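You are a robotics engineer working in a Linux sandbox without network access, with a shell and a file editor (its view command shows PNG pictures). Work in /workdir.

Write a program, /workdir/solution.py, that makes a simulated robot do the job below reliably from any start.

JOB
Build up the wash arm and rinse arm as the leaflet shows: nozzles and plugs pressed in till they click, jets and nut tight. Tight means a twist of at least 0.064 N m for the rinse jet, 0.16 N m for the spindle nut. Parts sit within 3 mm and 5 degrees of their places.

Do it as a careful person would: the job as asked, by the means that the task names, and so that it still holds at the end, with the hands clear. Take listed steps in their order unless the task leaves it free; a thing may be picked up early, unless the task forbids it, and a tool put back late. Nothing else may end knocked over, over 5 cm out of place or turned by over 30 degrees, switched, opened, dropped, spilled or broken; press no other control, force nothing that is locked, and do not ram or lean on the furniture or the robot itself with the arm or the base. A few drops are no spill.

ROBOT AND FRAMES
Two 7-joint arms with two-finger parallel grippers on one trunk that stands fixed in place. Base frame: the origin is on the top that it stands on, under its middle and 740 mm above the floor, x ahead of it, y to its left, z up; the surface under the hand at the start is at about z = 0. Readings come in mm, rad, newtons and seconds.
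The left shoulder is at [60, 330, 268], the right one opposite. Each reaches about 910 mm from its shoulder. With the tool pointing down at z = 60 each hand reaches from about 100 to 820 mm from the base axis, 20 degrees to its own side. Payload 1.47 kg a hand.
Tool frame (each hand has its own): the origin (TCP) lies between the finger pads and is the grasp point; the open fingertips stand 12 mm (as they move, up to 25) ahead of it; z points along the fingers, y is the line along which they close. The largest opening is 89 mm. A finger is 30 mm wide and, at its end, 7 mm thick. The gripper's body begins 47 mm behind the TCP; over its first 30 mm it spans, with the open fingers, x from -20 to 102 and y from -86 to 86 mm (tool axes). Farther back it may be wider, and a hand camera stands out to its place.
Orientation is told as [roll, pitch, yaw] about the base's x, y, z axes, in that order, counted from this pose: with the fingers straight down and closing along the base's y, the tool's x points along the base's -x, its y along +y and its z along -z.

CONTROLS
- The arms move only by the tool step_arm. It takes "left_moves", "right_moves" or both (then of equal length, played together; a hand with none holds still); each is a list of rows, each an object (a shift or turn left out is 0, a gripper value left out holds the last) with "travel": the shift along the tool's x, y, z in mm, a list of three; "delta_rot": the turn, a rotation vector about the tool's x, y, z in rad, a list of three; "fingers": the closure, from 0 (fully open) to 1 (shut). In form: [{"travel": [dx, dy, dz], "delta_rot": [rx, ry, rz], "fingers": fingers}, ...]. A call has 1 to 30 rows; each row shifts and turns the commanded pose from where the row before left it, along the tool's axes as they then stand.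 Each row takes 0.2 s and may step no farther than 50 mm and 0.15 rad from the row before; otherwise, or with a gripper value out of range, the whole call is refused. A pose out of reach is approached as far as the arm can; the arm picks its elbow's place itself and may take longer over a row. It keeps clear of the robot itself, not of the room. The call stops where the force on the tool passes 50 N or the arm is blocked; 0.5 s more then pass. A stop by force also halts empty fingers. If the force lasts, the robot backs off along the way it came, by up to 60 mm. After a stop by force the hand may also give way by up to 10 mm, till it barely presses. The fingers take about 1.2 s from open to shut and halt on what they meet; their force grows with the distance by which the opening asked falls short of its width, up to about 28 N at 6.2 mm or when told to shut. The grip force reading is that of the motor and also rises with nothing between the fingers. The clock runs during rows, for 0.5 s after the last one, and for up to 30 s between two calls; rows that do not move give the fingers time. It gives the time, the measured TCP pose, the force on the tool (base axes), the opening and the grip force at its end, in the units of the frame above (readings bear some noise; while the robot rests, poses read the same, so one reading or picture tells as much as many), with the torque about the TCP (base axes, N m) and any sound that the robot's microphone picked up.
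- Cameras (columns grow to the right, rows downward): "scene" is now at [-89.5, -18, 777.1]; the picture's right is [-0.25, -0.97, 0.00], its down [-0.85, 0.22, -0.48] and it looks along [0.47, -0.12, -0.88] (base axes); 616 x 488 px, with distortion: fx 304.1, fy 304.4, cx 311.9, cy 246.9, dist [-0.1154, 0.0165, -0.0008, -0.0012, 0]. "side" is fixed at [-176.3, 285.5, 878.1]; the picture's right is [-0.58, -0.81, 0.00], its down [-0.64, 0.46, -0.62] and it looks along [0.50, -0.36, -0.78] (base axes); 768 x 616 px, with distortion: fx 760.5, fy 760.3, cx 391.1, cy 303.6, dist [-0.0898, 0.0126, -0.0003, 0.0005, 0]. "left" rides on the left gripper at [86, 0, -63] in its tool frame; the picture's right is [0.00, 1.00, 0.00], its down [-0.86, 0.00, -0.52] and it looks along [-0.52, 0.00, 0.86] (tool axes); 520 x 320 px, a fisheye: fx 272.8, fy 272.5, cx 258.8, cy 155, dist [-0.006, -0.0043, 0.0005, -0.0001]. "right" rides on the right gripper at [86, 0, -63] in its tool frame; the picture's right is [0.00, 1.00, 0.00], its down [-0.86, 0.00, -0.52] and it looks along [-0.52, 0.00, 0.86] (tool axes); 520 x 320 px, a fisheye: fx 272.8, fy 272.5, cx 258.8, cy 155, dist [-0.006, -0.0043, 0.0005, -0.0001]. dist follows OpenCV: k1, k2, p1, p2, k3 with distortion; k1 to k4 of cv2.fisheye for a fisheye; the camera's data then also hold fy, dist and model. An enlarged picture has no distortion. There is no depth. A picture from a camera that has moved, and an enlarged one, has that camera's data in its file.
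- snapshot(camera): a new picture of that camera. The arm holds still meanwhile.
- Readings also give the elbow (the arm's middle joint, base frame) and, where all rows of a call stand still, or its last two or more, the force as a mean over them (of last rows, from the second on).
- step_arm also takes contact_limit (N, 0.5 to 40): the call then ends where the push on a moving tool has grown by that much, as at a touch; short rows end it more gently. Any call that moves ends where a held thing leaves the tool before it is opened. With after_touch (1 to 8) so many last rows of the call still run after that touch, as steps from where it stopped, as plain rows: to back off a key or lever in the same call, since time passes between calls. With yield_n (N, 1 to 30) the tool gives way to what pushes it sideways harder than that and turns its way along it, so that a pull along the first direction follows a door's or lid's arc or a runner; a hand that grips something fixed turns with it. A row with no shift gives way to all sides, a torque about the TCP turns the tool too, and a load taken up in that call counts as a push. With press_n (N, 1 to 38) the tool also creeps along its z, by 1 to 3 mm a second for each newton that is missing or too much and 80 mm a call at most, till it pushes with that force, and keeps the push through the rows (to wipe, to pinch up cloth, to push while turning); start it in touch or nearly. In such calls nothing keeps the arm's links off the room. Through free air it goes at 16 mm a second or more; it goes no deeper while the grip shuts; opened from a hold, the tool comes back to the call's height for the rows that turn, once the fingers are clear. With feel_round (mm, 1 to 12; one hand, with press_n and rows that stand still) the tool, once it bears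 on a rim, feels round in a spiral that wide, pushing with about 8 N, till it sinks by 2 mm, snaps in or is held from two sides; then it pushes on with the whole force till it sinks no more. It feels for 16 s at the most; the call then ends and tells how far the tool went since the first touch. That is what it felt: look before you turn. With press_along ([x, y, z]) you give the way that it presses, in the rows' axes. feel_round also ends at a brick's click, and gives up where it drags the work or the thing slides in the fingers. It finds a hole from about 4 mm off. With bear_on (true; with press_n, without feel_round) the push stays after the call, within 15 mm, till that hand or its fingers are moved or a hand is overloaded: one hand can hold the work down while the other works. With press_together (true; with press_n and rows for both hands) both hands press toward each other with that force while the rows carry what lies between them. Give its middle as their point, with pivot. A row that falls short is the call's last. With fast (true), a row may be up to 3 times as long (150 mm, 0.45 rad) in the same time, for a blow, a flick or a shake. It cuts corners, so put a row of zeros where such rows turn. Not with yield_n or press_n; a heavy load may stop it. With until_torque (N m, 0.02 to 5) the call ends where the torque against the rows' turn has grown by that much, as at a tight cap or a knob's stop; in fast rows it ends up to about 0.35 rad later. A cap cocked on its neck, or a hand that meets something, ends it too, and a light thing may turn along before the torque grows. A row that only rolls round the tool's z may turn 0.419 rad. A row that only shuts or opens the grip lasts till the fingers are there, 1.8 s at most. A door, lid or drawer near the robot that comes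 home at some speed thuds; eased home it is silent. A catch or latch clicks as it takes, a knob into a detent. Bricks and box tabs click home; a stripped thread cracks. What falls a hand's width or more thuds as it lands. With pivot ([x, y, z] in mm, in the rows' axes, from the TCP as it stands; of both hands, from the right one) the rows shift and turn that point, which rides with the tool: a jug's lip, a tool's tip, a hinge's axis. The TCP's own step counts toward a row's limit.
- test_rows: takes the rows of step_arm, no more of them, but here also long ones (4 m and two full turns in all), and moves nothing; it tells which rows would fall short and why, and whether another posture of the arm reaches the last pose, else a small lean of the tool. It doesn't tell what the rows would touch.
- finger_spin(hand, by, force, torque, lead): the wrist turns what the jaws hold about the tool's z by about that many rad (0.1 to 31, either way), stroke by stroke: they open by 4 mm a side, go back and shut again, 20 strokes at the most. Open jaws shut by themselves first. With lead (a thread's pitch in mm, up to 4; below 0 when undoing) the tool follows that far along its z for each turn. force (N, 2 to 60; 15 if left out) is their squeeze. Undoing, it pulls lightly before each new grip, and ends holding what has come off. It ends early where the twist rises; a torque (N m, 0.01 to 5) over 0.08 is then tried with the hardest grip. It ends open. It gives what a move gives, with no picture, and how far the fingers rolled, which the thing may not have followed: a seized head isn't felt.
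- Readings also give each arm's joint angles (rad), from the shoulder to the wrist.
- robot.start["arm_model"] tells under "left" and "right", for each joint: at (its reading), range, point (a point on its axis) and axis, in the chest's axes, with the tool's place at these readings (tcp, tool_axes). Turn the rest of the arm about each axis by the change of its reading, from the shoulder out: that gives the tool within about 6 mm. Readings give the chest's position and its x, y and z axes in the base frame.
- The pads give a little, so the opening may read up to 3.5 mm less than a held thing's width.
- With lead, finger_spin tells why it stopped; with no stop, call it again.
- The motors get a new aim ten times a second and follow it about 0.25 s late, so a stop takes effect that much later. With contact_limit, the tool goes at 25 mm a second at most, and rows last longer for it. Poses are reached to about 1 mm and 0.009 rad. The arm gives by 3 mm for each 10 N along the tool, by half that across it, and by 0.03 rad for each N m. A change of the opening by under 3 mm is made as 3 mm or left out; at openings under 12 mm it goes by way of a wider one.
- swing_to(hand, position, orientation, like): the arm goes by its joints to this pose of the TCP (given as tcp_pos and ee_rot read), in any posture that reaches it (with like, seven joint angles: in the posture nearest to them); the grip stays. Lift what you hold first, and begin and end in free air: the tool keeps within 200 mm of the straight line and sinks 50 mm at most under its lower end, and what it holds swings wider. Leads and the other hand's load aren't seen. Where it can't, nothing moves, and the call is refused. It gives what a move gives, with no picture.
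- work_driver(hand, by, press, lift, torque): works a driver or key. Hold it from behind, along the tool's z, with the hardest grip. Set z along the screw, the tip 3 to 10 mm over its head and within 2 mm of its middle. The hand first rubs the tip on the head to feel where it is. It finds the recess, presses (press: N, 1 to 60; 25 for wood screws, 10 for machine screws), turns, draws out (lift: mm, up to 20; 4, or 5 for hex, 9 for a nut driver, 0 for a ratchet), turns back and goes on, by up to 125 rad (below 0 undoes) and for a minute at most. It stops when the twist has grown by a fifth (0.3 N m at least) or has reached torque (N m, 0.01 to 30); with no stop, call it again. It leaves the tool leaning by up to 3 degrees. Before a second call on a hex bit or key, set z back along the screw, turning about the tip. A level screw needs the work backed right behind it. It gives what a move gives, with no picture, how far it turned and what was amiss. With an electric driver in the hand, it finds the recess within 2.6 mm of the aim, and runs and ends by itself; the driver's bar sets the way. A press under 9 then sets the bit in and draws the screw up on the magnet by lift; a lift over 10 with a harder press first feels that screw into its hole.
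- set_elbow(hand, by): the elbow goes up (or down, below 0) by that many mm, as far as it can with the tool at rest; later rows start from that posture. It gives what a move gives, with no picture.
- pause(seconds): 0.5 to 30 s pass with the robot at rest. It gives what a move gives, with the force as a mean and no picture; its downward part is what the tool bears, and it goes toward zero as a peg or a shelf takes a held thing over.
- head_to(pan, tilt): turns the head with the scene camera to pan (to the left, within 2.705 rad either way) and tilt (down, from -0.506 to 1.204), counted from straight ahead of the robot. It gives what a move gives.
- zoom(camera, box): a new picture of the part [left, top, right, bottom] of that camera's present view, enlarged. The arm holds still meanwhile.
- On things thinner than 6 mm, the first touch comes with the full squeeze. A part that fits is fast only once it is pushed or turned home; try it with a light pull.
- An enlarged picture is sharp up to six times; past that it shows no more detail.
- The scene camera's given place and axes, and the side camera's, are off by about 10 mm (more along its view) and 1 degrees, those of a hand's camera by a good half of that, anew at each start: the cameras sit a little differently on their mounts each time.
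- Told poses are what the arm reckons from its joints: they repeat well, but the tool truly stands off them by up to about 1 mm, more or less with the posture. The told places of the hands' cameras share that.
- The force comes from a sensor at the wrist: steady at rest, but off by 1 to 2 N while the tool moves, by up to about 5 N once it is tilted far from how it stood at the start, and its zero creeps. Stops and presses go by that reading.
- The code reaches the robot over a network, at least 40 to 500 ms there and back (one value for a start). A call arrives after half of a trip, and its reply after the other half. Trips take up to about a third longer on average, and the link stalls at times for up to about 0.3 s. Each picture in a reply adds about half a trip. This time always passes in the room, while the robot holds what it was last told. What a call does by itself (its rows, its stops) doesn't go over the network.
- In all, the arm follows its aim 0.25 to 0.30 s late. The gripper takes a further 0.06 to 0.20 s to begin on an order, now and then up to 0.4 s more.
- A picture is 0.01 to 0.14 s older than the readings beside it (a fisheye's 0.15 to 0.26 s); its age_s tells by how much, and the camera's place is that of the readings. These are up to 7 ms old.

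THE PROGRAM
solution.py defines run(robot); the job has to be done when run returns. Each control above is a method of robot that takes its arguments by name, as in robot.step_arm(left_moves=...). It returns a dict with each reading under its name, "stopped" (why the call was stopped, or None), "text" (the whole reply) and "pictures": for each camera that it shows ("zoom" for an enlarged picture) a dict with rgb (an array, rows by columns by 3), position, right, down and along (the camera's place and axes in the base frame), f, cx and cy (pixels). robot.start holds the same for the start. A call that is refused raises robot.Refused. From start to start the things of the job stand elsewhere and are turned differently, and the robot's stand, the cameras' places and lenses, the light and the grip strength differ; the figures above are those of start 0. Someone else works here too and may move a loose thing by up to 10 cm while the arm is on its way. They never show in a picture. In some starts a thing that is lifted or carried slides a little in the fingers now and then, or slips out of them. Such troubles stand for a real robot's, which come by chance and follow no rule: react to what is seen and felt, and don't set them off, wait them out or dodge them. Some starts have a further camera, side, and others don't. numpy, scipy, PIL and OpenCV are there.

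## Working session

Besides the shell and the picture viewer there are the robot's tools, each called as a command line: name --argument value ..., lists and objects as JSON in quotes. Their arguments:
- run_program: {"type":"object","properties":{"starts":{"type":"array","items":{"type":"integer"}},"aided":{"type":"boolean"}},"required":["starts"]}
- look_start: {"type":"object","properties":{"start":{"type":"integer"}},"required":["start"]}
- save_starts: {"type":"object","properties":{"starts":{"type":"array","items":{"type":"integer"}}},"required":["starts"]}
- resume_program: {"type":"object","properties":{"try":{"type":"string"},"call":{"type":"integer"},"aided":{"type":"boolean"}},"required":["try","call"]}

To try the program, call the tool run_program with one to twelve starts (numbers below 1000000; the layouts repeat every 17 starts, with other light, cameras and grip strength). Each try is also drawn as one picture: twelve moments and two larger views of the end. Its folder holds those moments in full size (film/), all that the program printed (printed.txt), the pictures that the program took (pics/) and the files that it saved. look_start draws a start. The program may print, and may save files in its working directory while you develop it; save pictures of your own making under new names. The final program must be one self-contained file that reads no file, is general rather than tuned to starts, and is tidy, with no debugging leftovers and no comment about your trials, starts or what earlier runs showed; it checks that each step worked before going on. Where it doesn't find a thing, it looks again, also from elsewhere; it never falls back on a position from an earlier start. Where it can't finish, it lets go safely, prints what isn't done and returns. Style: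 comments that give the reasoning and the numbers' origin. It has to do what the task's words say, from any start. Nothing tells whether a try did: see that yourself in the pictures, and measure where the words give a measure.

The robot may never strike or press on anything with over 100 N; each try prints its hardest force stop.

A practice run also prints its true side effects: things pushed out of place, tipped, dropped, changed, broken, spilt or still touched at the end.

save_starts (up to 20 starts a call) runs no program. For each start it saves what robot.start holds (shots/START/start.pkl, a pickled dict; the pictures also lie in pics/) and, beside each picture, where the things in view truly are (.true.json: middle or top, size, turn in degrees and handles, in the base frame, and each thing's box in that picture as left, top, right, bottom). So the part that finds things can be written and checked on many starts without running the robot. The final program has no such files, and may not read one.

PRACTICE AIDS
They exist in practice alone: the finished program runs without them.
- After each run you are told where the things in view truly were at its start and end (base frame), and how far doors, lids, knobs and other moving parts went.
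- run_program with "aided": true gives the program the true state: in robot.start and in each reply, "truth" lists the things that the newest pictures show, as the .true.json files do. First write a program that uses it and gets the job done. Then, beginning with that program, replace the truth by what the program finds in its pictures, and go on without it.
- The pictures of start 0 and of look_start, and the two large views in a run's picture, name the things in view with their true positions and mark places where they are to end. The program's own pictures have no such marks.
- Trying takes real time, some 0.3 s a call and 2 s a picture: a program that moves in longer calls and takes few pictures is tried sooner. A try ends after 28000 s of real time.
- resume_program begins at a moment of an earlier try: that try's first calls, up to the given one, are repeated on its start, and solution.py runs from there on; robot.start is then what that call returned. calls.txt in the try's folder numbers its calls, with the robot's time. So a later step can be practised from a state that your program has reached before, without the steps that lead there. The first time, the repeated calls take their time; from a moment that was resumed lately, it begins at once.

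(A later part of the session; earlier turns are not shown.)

```bash
cd /workdir && cat src/65_scene.py
```

```text
# ---------------------------------------------------------------- what is where

class Scene:
    """Keeps track of the manifold, of what is built on it and of the loose parts."""

    def __init__(self, rig, eyes):
        self.rig, self.eyes = rig, eyes
        self.fixtures, self.manifold, self.built, self.loose = [], None, [], []

    def floor(self, points):
        """The height of what a part at these places would rest on."""
        return np.max([(np.abs(solid.pose.local(points)) < solid.half)[..., :2].all(-1) * (solid.pose.p[2] + solid.half[2])
                       for solid in self.fixtures], 0)

    def floors(self, point):
        """The levels that a part seen about here may rest on."""
        levels = {float(self.floor(point + 7 * toward(a))) for a in np.arange(4) * np.pi / 2}
        return sorted(levels | ({SOCKET_FLOOR} if RACK_TOP in levels else set()))

    def standing(self):
        return ([self.manifold] if self.manifold else []) + self.built

    def bars(self):
        return [part for part in self.built if part.kind in ARMS]

    def obstacles(self, *without):
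        return (self.fixtures + [solid.grown(5) for solid in self.rig.room]
                + [solid for part in self.loose + self.standing() if part not in without for solid in part.bounds()])

    def tall(self, *without):
        """The solids that may hang over a loose part or hide it."""
        return [solid for part in self.standing() + [p for p in self.loose if p.kind in ARMS] if part not in without
                for solid in part.solids()]

    def hands_for(self, place):
        """Both hands, the nearer first."""
        return HANDS if place[1] > 0 else HANDS[::-1]

    def home(self, kind, manifold=None):
        """The axes of a fitted part. Seen from above, the leaflet has the arms crossed and midway between the
        manifold's four bolts; the wash arm is put across the bench, where each hand reaches one end."""
        yaw = heading(self.eyes.bench.x)
        return about_z(yaw + wrap(heading((manifold or self.manifold.pose).x) - yaw, np.pi / 2) + np.pi / 2 * (kind is WASH_ARM))

    def missing(self, kind):
        return kind.count - sum(part.kind is kind for part in self.loose + self.built)

    def off_limits(self, picture):
        """Hides the leaflet, whose drawings show the same parts, and the next work place."""
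        picture.hidden = picture.cover([corners(solid.moved(self.eyes.bench)) for solid in SURROUNDINGS[2:]], 0)

    def find_steel(self, picture, flat, kind):
        z, yaws = (0.0, np.arange(0, 90, 10)) if kind is MANIFOLD else (kind.middle + 12, np.arange(0, 180, 2))
        firmness = stiffness([8, 8, 0.01], [0.001, 0.001, 0.3]) if kind is MANIFOLD else stiffness([8, 8, 6], [0.04, 0.04, 0.1])
        fits = [fit([(picture, picture.hidden)], kind.features, start, firmness, (6, 4, 2.5, 1.5))[:2]
                for start in search_outline(flat, kind, z, np.radians(yaws))]
        return Part(kind, *max(fits, key=lambda entry: entry[1]))

    def find_small(self, views, flat, expected=()):
        """The small parts that the views show. They are sought at the patches of colour in an overhead picture, and where expected."""
        sights = [(kind, uv) for kind in SMALL_KINDS for uv in blobs(flat, kind)]
        for part in expected:
            uv = flat.project(part.pose.p)
            if not any(kind is part.kind and norm(uv - other) < 4 * flat.scale(part.pose.p) for kind, other in sights):
                sights.append((part.kind, uv))
        found = [recognise(views, kind, (flat, uv), self.floors(flat.hit(uv, 22))) for kind, uv in sights]
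        kept = []
        for part in sorted(found, key=lambda p: -p.share):
            if part.share > 0.5 and all(norm(level(part.pose.p - p.pose.p)) > 0.3 * (part.kind.width + p.kind.width) for p in kept):
                kept.append(part)
        return kept

    def unhidden(self, picture, parts):
        """Marks what some parts cover in a picture from the head, and gives a coarser copy of it."""
        picture.hidden = picture.cover([body for part in parts for body in part.bodies()], 1)
        return overhead([picture], *self.eyes.bounds(), 0.55)

    def follow_built(self, picture):
        """Sees whether the manifold has been moved, and whether the arms on it have swung round."""
        if not self.manifold or self.refit([picture], self.manifold, stiffness([2, 2, 0.01], 0.005), (4, 2.5, 1.5))[1] < 0.4:
            found = self.find_steel(picture, self.unhidden(picture, []), MANIFOLD)
            self.manifold = self.manifold or found
            if found.share > 0.35:
                self.manifold.move(Pose(found.pose.p, self.home(MANIFOLD, found.pose)))
                self.manifold.close = False
        for bar in self.bars()[::-1]:
            views = self.masks([picture], [other for other in self.bars() if other.pose.p[2] > bar.pose.p[2]])
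            pose, share, _ = max((fit(views, bar.kind.features[:1], bar.pose.turned(about_z(a), bar.pose.p), stiffness(2, 0.04), (5, 3, 1.5))
                                  for a in np.radians(range(-90, 90, 3))), key=lambda entry: entry[1])
            swing = heading(pose.x) - heading(bar.pose.x)
            print('  swing', bar, np.degrees(wrap(swing)), share)  #DEV
            if share > 0.5 and abs(wrap(swing)) > 0.01:
                bar.move(bar.pose.turned(about_z(swing), bar.pose.p))

    def read(self, picture):
        """The loose parts in the head's picture."""
        steel = []
        for kind in ARMS:
            if not any(bar.kind is kind for bar in self.bars()):
                steel.append(self.find_steel(picture, self.unhidden(picture, self.standing() + steel), kind))
        self.unhidden(picture, self.standing() + steel)
        return steel + self.find_small([(picture, picture.hidden)], overhead([picture], *self.eyes.bounds(), 0.7))

    def survey(self):
        """Looks the whole bench over with the head."""
        for hand in HANDS:
            self.rig.park(hand)
        picture = self.eyes.panorama()
        self.off_limits(picture)
        self.follow_built(picture)
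        known, self.loose = self.loose, []
        for part in self.read(picture):
            same = [old for old in known if old.kind is part.kind and norm(old.pose.p - part.pose.p) < 7]
            self.loose.append(same[0] if same and same[0].close else part)
            known = [old for old in known if old not in same]
        for old in known:       # it may only be hidden from the head, so a hand will look there
            if self.missing(old.kind) > 0:
                self.loose.append(Part(old.kind, old.pose, 0.0))
        self.update_work()
        print('survey', self.manifold, self.loose)  #DEV
        if not self.manifold.close:
            self.measure(self.manifold)

    def search(self, kind):
        """Looks for parts with the head, and then place by place with the hands' cameras, which see behind the
        built arms and the mast. It pauses after the head's look, and whenever it has found one more of a kind."""
        self.survey()
        yield True
        places = self.eyes.bench([[x, y, 15] for y in (100, -100, 300, -300, 500, -500) for x in (100, -70, -240)])
        for place in places if kind in SMALL_KINDS else []:
            try:
                picture, = self.views(place, 140, 270, count=1)
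            except NoWay:
                continue
            found = [part for part in self.read_close([picture], place, 120)
                     if all(norm(level(part.pose.p - other.pose.p)) > 14 for other in self.loose)]
            print('sweep', place, found)  #DEV
            self.loose += found
            if any(part.kind is kind for part in found):
                yield True

    def update_work(self):
        self.rig.work = [solid for part in self.standing() for solid in part.solids()]

    def masks(self, pictures, parts, above=-np.inf):
        """Pairs each picture with the mask of some parts; of their bodies, only those that reach above a level count."""
        bodies = [body for part in parts for body in part.bodies() if body[:, 2].max() > above]
        return [(picture, picture.cover(bodies, 3)) for picture in pictures]

    def views(self, target, radius, distance, subject=None, count=2):
        """A steep and a slanting picture of a place, by the nearer hand that has a view of it."""
        for hand in self.hands_for(target):
            self.rig.park(OTHER[hand])
            self.rig.fingers(hand, max(self.rig.opening(hand), 40))
            try:
                pictures = []
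                for slant in ((0, 28), (36, 48))[:count]:
                    pictures.append(self.eyes.view(hand, target, radius, distance, slant, self.tall(subject) if count > 1 else [], *pictures))
                return pictures
            except NoWay:
                continue
        raise NoWay("neither hand has a view of this place")

    def read_close(self, pictures, place, radius):
        """The small parts round a place in a hand's pictures."""
        large = self.standing() + [part for part in self.loose if part.kind in ARMS]
        for picture in pictures:
            self.off_limits(picture)
        views = self.masks(pictures, large)
        flat = overhead(pictures[:1], place - radius - 25, place + radius + 25, 1.0)
        flat.hidden = flat.cover([body for part in large for body in part.bodies()], 0)
        expected = [part for part in self.loose if part.kind in SMALL_KINDS and norm(level(part.pose.p - place)) < radius - 5]
        found = [part for part in self.find_small(views, flat, expected) if norm(level(part.pose.p - place)) < radius]
        for i, part in enumerate(found):
            others = [other for other in found if other is not part]
            if any(norm(other.pose.p - part.pose.p) < other.kind.radius + part.kind.radius + 12 for other in others):
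                sight = flat, flat.project(part.pose.p)
                found[i] = recognise(self.masks(pictures, large + others), part.kind, sight, self.floors(part.pose.p))
        return found

    def inspect(self, place):
        """Measures the small parts round a place with a hand's camera, and forgets those that aren't there."""
        found = self.read_close(self.views(place, 55, 185), place, 45)
        self.loose = found + [part for part in self.loose if part.kind in ARMS or (
            norm(level(part.pose.p - place)) > 20 and all(norm(level(part.pose.p - new.pose.p)) > 14 for new in found))]
        print('inspect', place, found)  #DEV

    def refit(self, pictures, part, firmness, reaches=(3, 2, 1.2, 0.8), held=()):
        """The pose of a known part in new pictures, and the share of its outline that they show there."""
        in_socket = part in self.loose and part.heights()[0] < self.floor(part.pose.p) - 5
        others = [other for other in self.loose + (self.built if part in self.built else self.standing()) if other is not part]
        pose, share, _ = fit(self.masks(pictures, others + list(held), part.pose.p[2] + 1), part.kind.features, part.pose, firmness,
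                             reaches, RACK_TOP if in_socket else -np.inf)
        print('  refit', part, 'by', pose.p - part.pose.p, np.degrees(turn_of(pose.R @ part.pose.R.T)), round(share, 2), 'pic', pictures[0].index)  #DEV
        return pose, share

    def measure(self, part):
        """Measures a part with a hand's camera. A small one is then replaced by what is found there."""
        if part.kind in SMALL_KINDS:
            return self.inspect(part.pose.p)
        is_bar = part.kind in ARMS
        pictures = self.views(part.pose.p + UP * (0 if is_bar else 25), 115, 260, part)
        firmness = stiffness(5, 0.1) if is_bar else stiffness([5, 5, 0.01], [0.001, 0.001, 0.1])
        pose, part.share = self.refit(pictures, part, firmness, (6, 4, 2.5, 1.5, 1, 0.8))
        if part.share < 0.4:
            raise Trouble(f"the {part.kind.name} isn't where it was seen")
        part.move(pose)
        part.close = True
        self.update_work()
```

```bash
cd /workdir && cat src/70_grasps.py
```

```text
# ---------------------------------------------------------------- planning grasps

# The tool's pitches at which a part is put down. Below -60 and above 34 degrees the hand's body meets the table.
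PITCHES = (0, -15, 15, -30, 30, 34, -40, -48, -56, -60)
PAD_SPOTS = np.stack(np.meshgrid(np.arange(-14, 14.1, 0.5), [0], np.arange(-20, 4, 0.5)), -1).reshape(-1, 3)
PAD_GAP = 0.6       # between the pads' corners and the table
WASH_ZONE, RINSE_ZONE = np.array([72, 245]), np.array([200, 80])        # where the fitted arms bar the way to the table


class Way:
    """How a part is to be gripped and put down. The fingers take it by a `band`, or by its two ends where that is
    None. It is put down with the tool at `pitch` and its axis at `tilt` from upright. On its seat the pads end
    `pad_gap` above the band's lower edge; else the table is the limit."""

    def __init__(self, kind, band, pitch, tilt=0, pad_gap=None):
        self.pitch, self.tilt, self.by_ends = pitch, tilt, band is None
        ends = kind.points[:, 2]
        middle, half, self.width = band or ((ends.min() + ends.max()) / 2, 4.0, float(np.ptp(ends)))
        self.middle = middle * UP
        self.line = half * (UP if self.by_ends else self.axes(0)[2])        # of contact, in the tool frame
        self.room = half - pad_gap if pad_gap else rest_on(kind, about_y(np.radians(tilt)), [0, 0], 0)(self.middle)[2] - PAD_GAP
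        self.cost = 0.01 * abs(pitch) + 0.5 * (band != kind.bands[0])

    def axes(self, spin):
        """The tool's axes in the part's frame."""
        return aim(spin, 0, self.tilt) if self.by_ends else aim(spin, self.pitch + self.tilt)

    def grasp(self, part, spin, opening, *limits):
        """The grasp that has the line of contact well inside the pads, or None where too little of it is on them.
        Each of the limits is a direction in the tool frame, and how far the pads may stand out that way from the line's middle."""
        tip = tip_depth(self.width)
        spots = PAD_SPOTS + [0, 0, tip]
        for way, room in limits + ((-aim(0, self.pitch)[2], self.room),):
            reach = max(np.abs(way[:2]) @ [FINGER_HALF, gape / 2 + 7] + way[2] * tip_depth(gape) for gape in (self.width, opening))
            spots = spots[spots @ way >= reach - room]
        points = spots[:, None] + np.linspace(-1, 1, 9)[:, None] * self.line
        inside = np.minimum(FINGER_HALF - np.abs(points[..., 0]), tip - points[..., 2])
        covered = ramp(inside, 0, 3).mean(1)
        worth = covered + 0.02 * np.minimum(inside[:, 4], 9) - 0.002 * np.abs(spots[:, 0])
        if not len(spots) or covered[worth.argmax()] < 0.38:
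            return None
        axes = self.axes(spin)
        return Grasp(part, Pose(self.middle - axes @ spots[worth.argmax()], axes), self, opening, self.cost + 2 * (1.2 - worth.max()))


class Grasp:
    """`hold` is the tool's pose in the part's frame. The fingers come to it with an `opening`."""

    def __init__(self, part, hold, way, opening, cost):
        self.part, self.hold, self.way, self.opening, self.cost = part, hold, way, opening, cost
        self.width, self.axes, self.hand = way.width, hold.R, None      # the axes stay as planned if the part slides

    def tool(self):
        return self.part.pose * self.hold

    def approach(self):
        """The pose from which the pads go down along the part's sides."""
        tool = self.tool()
        return tool + 22 * unit(UP - (UP @ tool.y) * tool.y)

    def load(self):
        balls = self.part.kind.balls
        return np.c_[self.hold.local(balls[:, :3]), balls[:, 3]]

    def has_room(self, tool, solids, tall):
        """Whether the hand, open or shut, clears the solids at a pose, and the tall ones on its way up from there."""
        skin = tool(hand_skin(self.opening))
        return (apart(skin, solids, 0.3) and apart(tool(hand_skin(self.width)), solids, 0.3)
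                and apart(skin + np.arange(12, 110, 12)[:, None, None] * UP, tall, 0.5))


class Planner:
    """Finds how a part can be taken and where it can be put down. Nothing moves."""

    def __init__(self, rig, scene):
        self.rig, self.scene = rig, scene
        self.comfort = np.inf       # the most that a posture may cost
        self.whim = 0.0             # chance is added to the costs when a step is tried again, so that it goes another way

    def posture_cost(self, space, poses):
        cost = space.entry(poses, self.rig.joints(space.hand))[1]
        return cost + self.whim * self.rig.rng.random() if cost < self.comfort else np.inf

    def pinned(self, part, without):
        """Whether an arm lies on the part or hangs over it."""
        bars = [solid for bar in self.scene.loose + self.scene.built if bar.kind in ARMS and bar is not part and bar not in without
                for solid in bar.solids()]
        skin = np.concatenate([solid.skin(4) for solid in part.solids()])
        return not apart(skin + np.arange(6, 130, 8)[:, None, None] * UP, bars, -2.5)

    def grasps(self, part, ways, without=()):
        """The grasps that the things round a part leave room for, the most upright first."""
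        if self.pinned(part, without):
            return
        solids, tall = self.scene.obstacles(part, *without), self.scene.tall(part, *without)
        level_spin = np.degrees(heading(part.pose.R.T @ np.cross(UP, part.pose.z))) + 90
        options = []
        for way in ways:
            for k, spin in enumerate((0, 180) if part.kind in ARMS else level_spin + np.arange(0, 360, 15)):
                tool = part.pose.R @ way.axes(spin)
                lean, roll = np.degrees([np.arccos(np.clip(-tool[2, 2], -1, 1)), np.arcsin(min(abs(tool[2, 1]), 1))])
                if lean < 67 and roll < 32:
                    options.append((0.01 * lean + 0.025 * roll + 0.05 * (k % 2), way, spin))
        for cost, way, spin in sorted(options, key=lambda option: option[0] + option[1].cost):
            if grasp := self.fitting(part, way, spin, solids, tall):
                grasp.cost += cost
                yield grasp

    def fitting(self, part, way, spin, solids, tall):
        """The deepest grasp that there is room for; the last one tried leaves a finger on the mat's edge."""
        down = -(part.pose.R @ way.axes(spin))[2]
        height = part.pose(way.middle)[2] - max(part.heights()[0], self.scene.floor(part.pose.p)) - PAD_GAP
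        for lift in (0, 2, 4, 6, MAT_TOP):
            for spare in (12, 6):
                grasp = way.grasp(part, spin, way.width + spare, (down, height - lift))
                if (grasp and grasp.has_room(grasp.tool(), solids, tall) and apart(grasp.approach()(hand_skin(grasp.opening)), solids, 1)
                        and all(apart(grasp.hold(hand_skin(gape)), part.kind.solids, 0.2) for gape in (way.width + 1, grasp.opening))):
                    grasp.cost += 0.06 * (12 - spare)
                    return grasp
        return None

    def reachable(self, hand, grasps):
        """Those of the grasps that the arm can make, with a view of the part from above; the best of each dozen first."""
        while batch := list(islice(grasps, 12)):
            for grasp in batch:
                space = self.rig.space(hand, hand_balls(grasp.opening), alone=True)
                hover, target = space.above(grasp.approach()), grasp.tool()([0, 0, 20])
                grasp.hand = hand
                grasp.cost += 0.5 * self.posture_cost(space, [hover, grasp.approach(), grasp.tool()])
                grasp.cost += 2 * (not apart(np.linspace(target, hover(CAMERA_AT), 30), self.scene.tall(grasp.part), 8))
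            yield from sorted((grasp for grasp in batch if grasp.cost < np.inf), key=lambda grasp: grasp.cost)

    def placings(self, grasp, goals, alone=True):
        """Those of a part's goal poses that the hand can put it in, the best first."""
        space = self.rig.space(grasp.hand, np.r_[hand_balls(grasp.width), grasp.load()], alone)
        solids, tall = self.scene.obstacles(grasp.part), self.scene.tall(grasp.part)
        if not alone:
            other = OTHER[grasp.hand]
            solids += [s.moved(self.rig.pose(other)).grown(8) for s in finger_solids(self.rig.opening(other)) + BODY_SOLIDS]
        costs = [self.posture_cost(space, [space.above(goal * grasp.hold), goal * grasp.hold])
                 if grasp.has_room(goal * grasp.hold, solids, tall) else np.inf for goal in goals]
        return [goals[i] for i in np.argsort(costs) if costs[i] < np.inf]

    def ways_to(self, seat):
        """The ways of putting a part on its seat that the spindle and the other parts leave room for."""
        kind, ways = seat.kind, []
        solids = self.scene.obstacles(*self.scene.loose)
        for pitch in (0,) if seat.base.kind in ARMS or kind is NUT else PITCHES:
            way = Way(kind, kind.bands[0], pitch, pad_gap=seat.pad_gap)
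            grasp = way.grasp(None, 0, kind.width + 12)
            if grasp and any(grasp.has_room(goal * grasp.hold, solids, self.rig.work) for goal in seat.goals()):
                ways.append(way)
        return ways

    @staticmethod
    def ways_aside(part, upright):
        """A part that stands on its head is let go 20 degrees short of lying, and tips the rest of the way itself;
        that leaves room for a better grip."""
        kind = part.kind
        if upright:
            return [Way(kind, band, pitch) for band in kind.bands for pitch in PITCHES]
        if len(kind.bands) == 1:
            return []
        lying = 110 if part.tilt() > 135 else 90
        return ([Way(kind, band, pitch, tilt) for band in kind.bands for pitch in PITCHES for tilt in (lying, -lying)]
                + [Way(kind, None, 0, tilt) for tilt in (90, -90)])

    def to_seat(self, part, seat, without=()):
        """A grasp with which the part can be put on its seat as it lies, or None."""
        ways = self.ways_to(seat)
        for hand in seat.hands(self.scene.hands_for(part.pose.p)):
            failed = []
            for grasp in self.reachable(hand, (g for g in self.grasps(part, ways, without) if g.way not in failed)):
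                if grasp.way not in failed:
                    if self.placings(grasp, seat.goals()):
                        return grasp
                    failed.append(grasp.way)
        return None

    def spots(self, part, wish):
        """Free, level places for a part, near `wish` and outside the arms' zones, the best first, each with a heading."""
        scene, kind = self.scene, part.kind
        grid = np.stack(np.meshgrid(np.arange(-230, 161, 15), np.arange(-450, 451, 15), [0]), -1).reshape(-1, 3)
        places = scene.eyes.bench(grid)
        solids = [solid for solid in scene.obstacles(part) if solid not in scene.fixtures[-2:]]
        found = []
        for yaw in np.arange(6) * np.pi / 6 if kind in ARMS else [0]:
            balls = places[:, None] + kind.balls[:, :3] @ about_z(yaw).T
            floors = scene.floor(balls[:, :, None] + (kind.balls[0, 3] + 6) * np.array([toward(k * np.pi / 3) for k in range(6)]))
            balls[..., 2] = floors.max((1, 2))[:, None] + 6
            room = np.min([solid.distance(balls) for solid in solids], 0).min(1) - kind.balls[0, 3]
            offset = np.abs(scene.manifold.pose.local(balls)[..., :2])
            barred = (offset < WASH_ZONE).all(-1) | (offset < RINSE_ZONE).all(-1) & (kind in (JET, TOP_WASHER, NUT))
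            cost = norm(level(places - wish)) / 350 - np.minimum(room, 45) / 25 + 0.5 * (floors[:, 0, 0] != MAT_TOP)
            usable = (np.ptp(floors, axis=(1, 2)) == 0) & (floors[:, 0, 0] <= MAT_TOP) & (room > 10) & ~barred.any(1)
            found += [(cost[i], places[i] + floors[i, 0, 0] * UP, yaw) for i in np.flatnonzero(usable & (norm(level(places - part.pose.p)) > 40))]
        kept = []
        for _, place, yaw in sorted(found, key=lambda entry: entry[0]):
            if all(norm(place - other) > 45 for other, _ in kept):
                kept.append((place, yaw))
                yield kept[-1]

    def put_aside(self, grasp, wish, useful):
        """A pose at a free spot that the hand can put the part in and that is `useful`, or None."""
        kind, way = grasp.part.kind, grasp.way
        for place, along in islice(self.spots(grasp.part, wish), 10):
            yaws = np.degrees(along) + np.array([0, 180]) if kind in ARMS else range(0, 360, 30)
            goals = [rest_on(kind, aim(yaw, way.pitch) @ grasp.axes.T, place, place[2]) for yaw in yaws]
            for goal in self.placings(grasp, goals)[:4 if way.tilt else 1]:
                if useful(Part(kind, goal, close=True)):
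                    return goal
        return None

    def to_spot(self, part, upright, wish, useful, without=()):
        """A grasp and a goal pose that bring the part to a free spot, upright or on its side; or None."""
        for hand in self.scene.hands_for(part.pose.p):
            failed = []
            for grasp in self.reachable(hand, (g for g in self.grasps(part, self.ways_aside(part, upright), without) if g.way not in failed)):
                if grasp.way not in failed:
                    if goal := self.put_aside(grasp, wish, useful):
                        return grasp, goal
                    failed.append(grasp.way)
                if len(failed) == 3:
                    break
        return None

    def can_take(self, part, ways, hands, *without):
        return any(next(self.reachable(hand, islice(self.grasps(part, ways, without), 12)), None) for hand in hands)

    def better_place(self, part, wish, useful, without=()):
        """The next move toward having the part upright at a `useful` spot. Where it can't be stood up from where
        it lies, or only with the arm twisted up, it is first laid down where it can."""
        def can_stand(laid):
            axes = shortest_turn(laid.pose.z, level(laid.pose.z)) @ laid.pose.R
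            laid.pose = rest_on(laid.kind, axes, laid.pose.p, laid.heights()[0])
            return self.can_take(laid, self.ways_aside(laid, True), self.scene.hands_for(laid.pose.p), part)

        for self.comfort in (4.0, np.inf):
            if plan := self.to_spot(part, True, wish, useful, without) or self.to_spot(part, False, part.pose.p, can_stand, without):
                break
        self.comfort = np.inf
        return plan

    def on_bar(self, hand, bar, reach):
        """Grasps on a fitted arm, `reach` along it from the spindle, with the pads 14 mm down its sides."""
        kind = bar.kind
        band = kind.face - 7, 7, round(2 * float(np.interp(abs(reach), *kind.half_widths.T)), 1)
        solids, tall = self.scene.obstacles(bar), self.scene.tall(bar, *bar.carried)
        grasps = []
        for spin in (0, 180):
            for pitch in (0, -20, 20):
                grasp = Way(kind, band, pitch, pad_gap=0.1).grasp(bar, spin, band[2] + 20)
                grasp.hold += [reach, 0, 0]
                # Its camera, which stands far out, is best turned away from the other hand.
                grasp.cost += 0.8 * (grasp.hold.x[0] * reach < 0)
                if grasp.has_room(grasp.tool(), solids, tall):
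                    grasps.append(grasp)
        return self.reachable(hand, iter(grasps))
```

```bash
cd /workdir && cat src/75_handling.py
```

```text
# ---------------------------------------------------------------- handling

SPINDLE_TOP, SHOULDER_TOP = 146.4, 132.4        # the spindle is 8 mm thick between these heights, and 12 mm below
GIVE = np.array([0.15, 0.15, 0.3])              # mm for each newton, of a tool that points down
PITCH_OF_THREAD = 1.25                          # M8


class Hands:
    """Takes, carries and fits parts, and checks each of these steps."""

    def __init__(self, rig, eyes, scene, planner):
        self.rig, self.eyes, self.scene, self.planner = rig, eyes, scene, planner
        self.grip = dict.fromkeys(HANDS)        # the grasp that each hand has shut on

    def confirm(self, hand, part, firmness, target=None, least=0.45):
        """Looks at a part from where the hand is, and gives its pose."""
        picture = self.eyes.shoot(hand, part.pose.p if target is None else target, min(part.kind.radius, 60) + 16)
        pose, share = self.scene.refit([picture], part, firmness)
        if share < least:
            part.close = False
            raise Trouble(f"the {part.kind.name} isn't where it should be")
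        return pose

    def take(self, grasp):
        """Shuts a hand on a part, after a last look from just above it."""
        rig, hand, part = self.rig, grasp.hand, grasp.part
        print('take', hand, part, 'lean', np.degrees(angle_between(grasp.tool().z, -UP)).round(), (grasp.way.pitch, round(grasp.way.tilt), grasp.width), 'spot', grasp.hold.local(grasp.way.middle), grasp.opening, round(grasp.cost, 2))  #DEV
        rig.fingers(hand, grasp.opening)
        rig.go(hand, rig.space(hand).above(grasp.approach()), grasp.approach(), grasp.tool())
        if part in self.scene.bars():   # on the spindle it can swing and see-saw; the two arms' reckonings differ a little
            firmness = stiffness([0.8, 0.8, 0.2], [0.01, 0.03, 0.05], part.pose.R)
        else:                           # one picture can't tell height from distance, so the height is kept
            firmness = stiffness([2, 2, 0.05], [0.005, 0.005, 0.05])
        part.move(self.confirm(hand, part, firmness, grasp.tool()([0, 0, 20])))

        tool, approach = grasp.tool(), grasp.approach()
        down = unit(tool.p - approach.p)
        # The arm's reckoning may be 1 mm off; where the pads have to go right down to the table, they feel for it.
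        to_table = not apart(tool(hand_skin(grasp.opening)), self.scene.fixtures, PAD_GAP + 0.8)
        touched = rig.move(hand, [approach], 5, contact_limit=8)
        if not touched:
            rig.settle(hand, approach)
            touched = rig.feel(hand, down, 22 + 2.5 * to_table, [22], step=2)
        short = (tool.p - rig.pose(hand).p) @ down
        if touched and short > 2:
            part.close = False
            raise Trouble(f"the fingers met something beside the {part.kind.name}")
        rig.settle(hand, tool + down * -(short + 0.5) * touched)
        print('  touched', touched, to_table, round(short, 2), rig.pose(hand).p - tool.p)  #DEV
        self.grip[hand] = grasp
        # Rubber goes oval in a full grip, and the seal has to stay round to pass over its boss.
        rig.fingers(hand, grasp.width - 5 if part.kind is SEAL else 0)
        rig.rest(hand, 1)
        print('  grip', rig.opening(hand), grasp.width, rig.state[hand + '_gripper_force'], rig.force(hand))  #DEV
        if not -7 < rig.opening(hand) - grasp.width < 2:
            part.close = False
            raise Trouble(f"the fingers didn't shut on the {part.kind.name}")

    def back_out(self, hand):
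        across = self.rig.pose(hand).y
        self.rig.shift(hand, unit(UP - (UP @ across) * across) * 20, 5)
        self.rig.rise(hand)

    def let_go(self, hand):
        grasp, self.grip[hand], self.rig.load[hand] = self.grip[hand], None, NO_BALLS
        self.rig.fingers(hand, grasp.opening)
        self.back_out(hand)

    def pick(self, grasp):
        rig, hand, part = self.rig, grasp.hand, grasp.part
        rig.park(OTHER[hand])
        self.take(grasp)
        self.scene.loose.remove(part)
        skin = np.concatenate([solid.skin(4) for solid in part.solids()])
        for other in self.scene.loose:      # what leaned on it will now lie differently
            other.close &= apart(skin, other.solids(), 1.5)
        rig.load[hand] = grasp.load()
        rig.shift(hand, UP * 14, 3)
        rig.rise(hand)

    def held(self, grasp):
        """The part where the hand now holds it."""
        return Part(grasp.part.kind, self.rig.pose(grasp.hand) * grasp.hold.inverse(), close=True)

    def carry(self, grasp, goal):
        """Brings a part over its goal, and looks at it there, as it may have slid or turned between the pads.
        Gives the picture, and whether the part can be made out in it."""
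        rig, hand, kind = self.rig, grasp.hand, grasp.part.kind
        rig.go(hand, rig.space(hand).above(goal * grasp.hold), goal * grasp.hold, step=25 if kind in ARMS else 45)
        if rig.opening(hand) < grasp.width - 7:
            raise Dropped(f"the {kind.name} has left the fingers")
        tool, start = rig.pose(hand), self.held(grasp).pose
        picture = self.eyes.shoot(hand, start.p - 12 * UP, min(kind.radius, 50) + 32)
        views = [(picture, picture.hidden)]
        pose, share, _ = fit(views, kind.features, start, stiffness([0.7, 0.2, 0.7], [0.003, 0.03, 0.003], tool.R), (3, 2, 1.2, 0.8))
        print('  in hand', (pose.p - start.p) @ tool.R, np.degrees(turn_of(pose.R @ start.R.T)) @ tool.R, round(share, 2), 'w', rig.opening(hand), 'pic', picture.index)  #DEV
        LOG[picture.index]['held'] = (kind.name, start.p, start.R)  #DEV
        if share < (0.5 if kind is SEAL else 0.75):     # the squeezed seal never fits well
            starts = [start.turned(turn(tool.y * angle), start.p) + -drop * UP for angle in (0, -0.2, 0.2) for drop in (0, 4, 8)]
            fits = [fit(views, kind.features, start, stiffness([3, 0.2, 3], [0.003, 0.15, 0.003], tool.R), (5, 3, 2, 1.2, 0.8)) for start in starts]
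            pose, share, _ = max([(pose, share + 0.05, None)] + fits, key=lambda entry: entry[1])
            print('  slid?', (pose.p - start.p) @ tool.R, np.degrees(turn_of(pose.R @ start.R.T)) @ tool.R, round(share, 2))  #DEV
        if share > 0.5 and (norm(pose.p - start.p) > (3.5 if kind is SEAL else 1.8) or norm(turn_of(pose.R @ start.R.T)) > 0.035):
            grasp.hold = pose.inverse() * tool
            rig.load[hand] = grasp.load()
        return picture, share > 0.5

    def height(self, grasp, goal):
        return self.rig.pose(grasp.hand).p[2] - (goal * grasp.hold).p[2]

    def lower(self, grasp, goal, to, wary=(), limit=3.0):
        """Lowers a part till it is `to` mm above its goal, or touches. Gives whether it touched."""
        height = self.height(grasp, goal)
        if height < to + 0.5:
            return False
        self.rig.settle(grasp.hand, goal * grasp.hold + height * UP)
        touched = self.rig.feel(grasp.hand, -UP, height - to, [height - at for at in wary], limit=limit)
        print('  lower', round(height, 1), '->', round(to, 1), touched, self.rig.pose(grasp.hand).p - (goal * grasp.hold).p, self.rig.force(grasp.hand))  #DEV
        return touched

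    def put_down(self, grasp, goal):
        part = grasp.part
        print('put down at', goal.p)  #DEV
        self.carry(grasp, goal)
        if not self.lower(grasp, goal, 8):
            self.lower(grasp, goal, -6, [3, -3])
        part.pose, part.close = goal, not grasp.way.tilt        # one that lies may roll
        self.scene.loose.append(part)
        self.let_go(grasp.hand)
        if part.close:
            part.pose = self.confirm(grasp.hand, part, stiffness([2, 2, 0.05], [0.005, 0.005, 0.1]))

    def relocate(self, grasp, goal):
        self.pick(grasp)
        self.put_down(grasp, goal)

    def centre(self, grasp, goal):
        """Touches the spindle with a part's bore from four sides, and gives the goal that is centred on it."""
        rig, hand, kind = self.rig, grasp.hand, grasp.part.kind
        middle = rig.pose(hand)
        across = unit(level(middle.y))
        for way in (across, np.cross(UP, across)):
            ends = []
            for side in (1, -1):
                if not rig.feel(hand, side * way, kind.bore - 4, step=1, limit=2.0):
                    raise Trouble(f"the {kind.name} isn't round the spindle")
                ends.append((rig.pose(hand).p - middle.p) @ way)
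            middle = middle + np.mean(ends) * way
            print('  centre', np.round(ends, 2), 'off', middle.p - (goal * grasp.hold).p)  #DEV
            rig.settle(hand, middle)
        return goal + level(middle.p - (goal * grasp.hold).p)

    def thread(self, grasp, goal):
        """Lowers a part over the spindle on to its seat. Most have only half a millimetre of play on it, so they are
        centred on its thin end. The bush's chamfer may have to push the wash arm's hub aside, which takes about 10 N."""
        kind = grasp.part.kind
        top, shoulder = np.array([SPINDLE_TOP, SHOULDER_TOP]) + kind.middle - goal.p[2]
        narrow = kind.bore < 14
        steps, limit = {SEAL: ([8], 6), WASH_ARM: ([], 3), BUSH: ([shoulder, 20], 20)}.get(kind, ([shoulder], 10))
        if self.lower(grasp, goal, top + 6) or self.lower(grasp, goal, top - 7, [top], 3 + 2 * narrow):
            raise Trouble(f"the {kind.name} doesn't go over the spindle's end")
        for attempt in range(3):
            if narrow or attempt:
                goal = self.centre(grasp, goal)
            if not self.lower(grasp, goal, 4, steps, limit):
                break
            self.rig.shift(grasp.hand, 3 * UP)
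        if kind is WASH_ARM and self.height(grasp, goal) < 6:
            goal = self.centre(grasp, goal)
        self.lower(grasp, goal, -5, [3, -3], min(limit, 8))
        if self.height(grasp, goal) > (4.5 if kind is SEAL else 2.5):       # round again, the seal drops the rest of the way
            raise Trouble(f"the {kind.name} doesn't go down the spindle")

    def steady(self, hand, bar, reach, axes):
        """Holds a fitted arm by one end, and brings it level and into line with some axes: free, it see-saws under 2 N."""
        grasp = next(self.planner.on_bar(hand, bar, reach), None)
        if not grasp:
            raise NoWay(f"the {hand} hand can't hold the {bar.kind.name}")
        self.take(grasp)
        twist, start = turn_of(axes @ bar.pose.R.T), self.rig.pose(hand)
        print('  swivel', np.degrees(twist))  #DEV
        if norm(twist) > 0.012:
            arc = [start.turned(turn(share * twist), bar.pose.p) for share in np.linspace(0, 1, 2 + int(norm(twist) / 0.04))]
            if self.rig.move(hand, arc[1:], 14, contact_limit=15):
                raise Trouble(f"the {bar.kind.name} doesn't turn freely")
            bar.move(Pose(bar.pose.p, axes))
            self.scene.update_work()

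    def find_hole(self, hand):
        reply = self.rig.call("step_arm", **{hand + "_moves": [STILL] * 2}, press_n=8, feel_round=4)
        print('  feel_round', [l for l in reply['text'].splitlines() if not l.startswith(('left_', 'right_', 'chest', 'head pan', 'time_s')) and 'joints allow' not in l])  #DEV

    def press(self, hand, reach, zero, level_at):
        """Presses on the wash arm till a click, and gives whether one came. The other hand holds the arm's far end:
        it goes down by as much as it gives way, so the arm stays level. Both yield to forces sideways."""
        rig, holder = self.rig, OTHER[hand]

        def pushes():
            return {h: rig.force(h) - zero[h] for h in HANDS}

        for _ in range(24):
            push = pushes()
            print('   press', rig.pose(hand).p, push[hand], round(rig.pose(holder).p[2] - level_at, 1), push[holder])  #DEV
            if "snap" in rig.heard or push[hand][2] > 40:
                break
            step = 2.5 if push[hand][2] < 30 else 1.2
            sink = rig.pose(holder).p[2] - level_at + 0.5 * step * abs(reach) / 178
            rig.shift_both({hand: 0.1 * level(push[hand]) - step * UP, holder: 0.1 * level(push[holder]) - sink * UP})
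        for _ in range(4):
            push = pushes()
            print('   relax', push[hand], push[holder])  #DEV
            if max(abs(force[2]) for force in push.values()) < 3:
                break
            rig.shift_both({h: GIVE * push[h] * [0.5, 0.5, 1.1] for h in HANDS})
        return "snap" in rig.heard

    def press_in(self, grasp, goal, reach):
        """Presses a nozzle or plug into the wash arm. Its stem is 10 mm long."""
        rig, hand, kind = self.rig, grasp.hand, grasp.part.kind
        touched = self.lower(grasp, goal, 15)
        rig.rest(hand)
        zero, level_at, rig.heard = {h: rig.force(h) for h in HANDS}, rig.pose(OTHER[hand]).p[2], ""
        if not touched:
            self.lower(grasp, goal, 0, [10, 4])
        if self.height(grasp, goal) > 7:
            self.find_hole(hand)
        if self.press(hand, reach, zero, level_at):
            return
        if self.height(grasp, goal) < 7:        # it is in its hole but has slid in the pads, so the shut fingertips go on
            rig.fingers(hand, grasp.opening)
            rig.shift(hand, 30 * UP, 5)
            rig.fingers(hand, 0)
            if rig.feel(hand, -UP, 24, step=1.5) and self.press(hand, reach, zero, level_at):
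                return
        raise Trouble(f"the {kind.name} didn't click")

    def screw_in(self, grasp, goal, lead_in, entry, torque):
        """Sets a jet or the nut on its thread, which begins `lead_in` above its seat, and turns it tight.
        At `entry` above the seat, it would stand on the rim."""
        rig, hand, kind = self.rig, grasp.hand, grasp.part.kind
        if not self.lower(grasp, goal, entry + 5):
            self.lower(grasp, goal, 0, [entry, lead_in])
        if self.height(grasp, goal) > (entry + lead_in) / 2:
            self.find_hole(hand)
            print('   after', (rig.pose(hand).p - (goal * grasp.hold).p), rig.force(hand))  #DEV
        turned = 0.0
        while turned < 2 * np.pi * (lead_in + 3) / PITCH_OF_THREAD:
            reply = rig.call("finger_spin", hand=hand, by=24, force=15, torque=torque, lead=PITCH_OF_THREAD)
            turned += reply["fingers rolled"]
            print('   spin', reply["fingers rolled"], reply.get('strokes'), (rig.pose(hand).p - (goal * grasp.hold).p))  #DEV
            if reply["stopped"]:
                break
        if "rose to the torque" not in (reply["stopped"] or ""):
            raise Trouble(f"the {kind.name} didn't come tight")
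```

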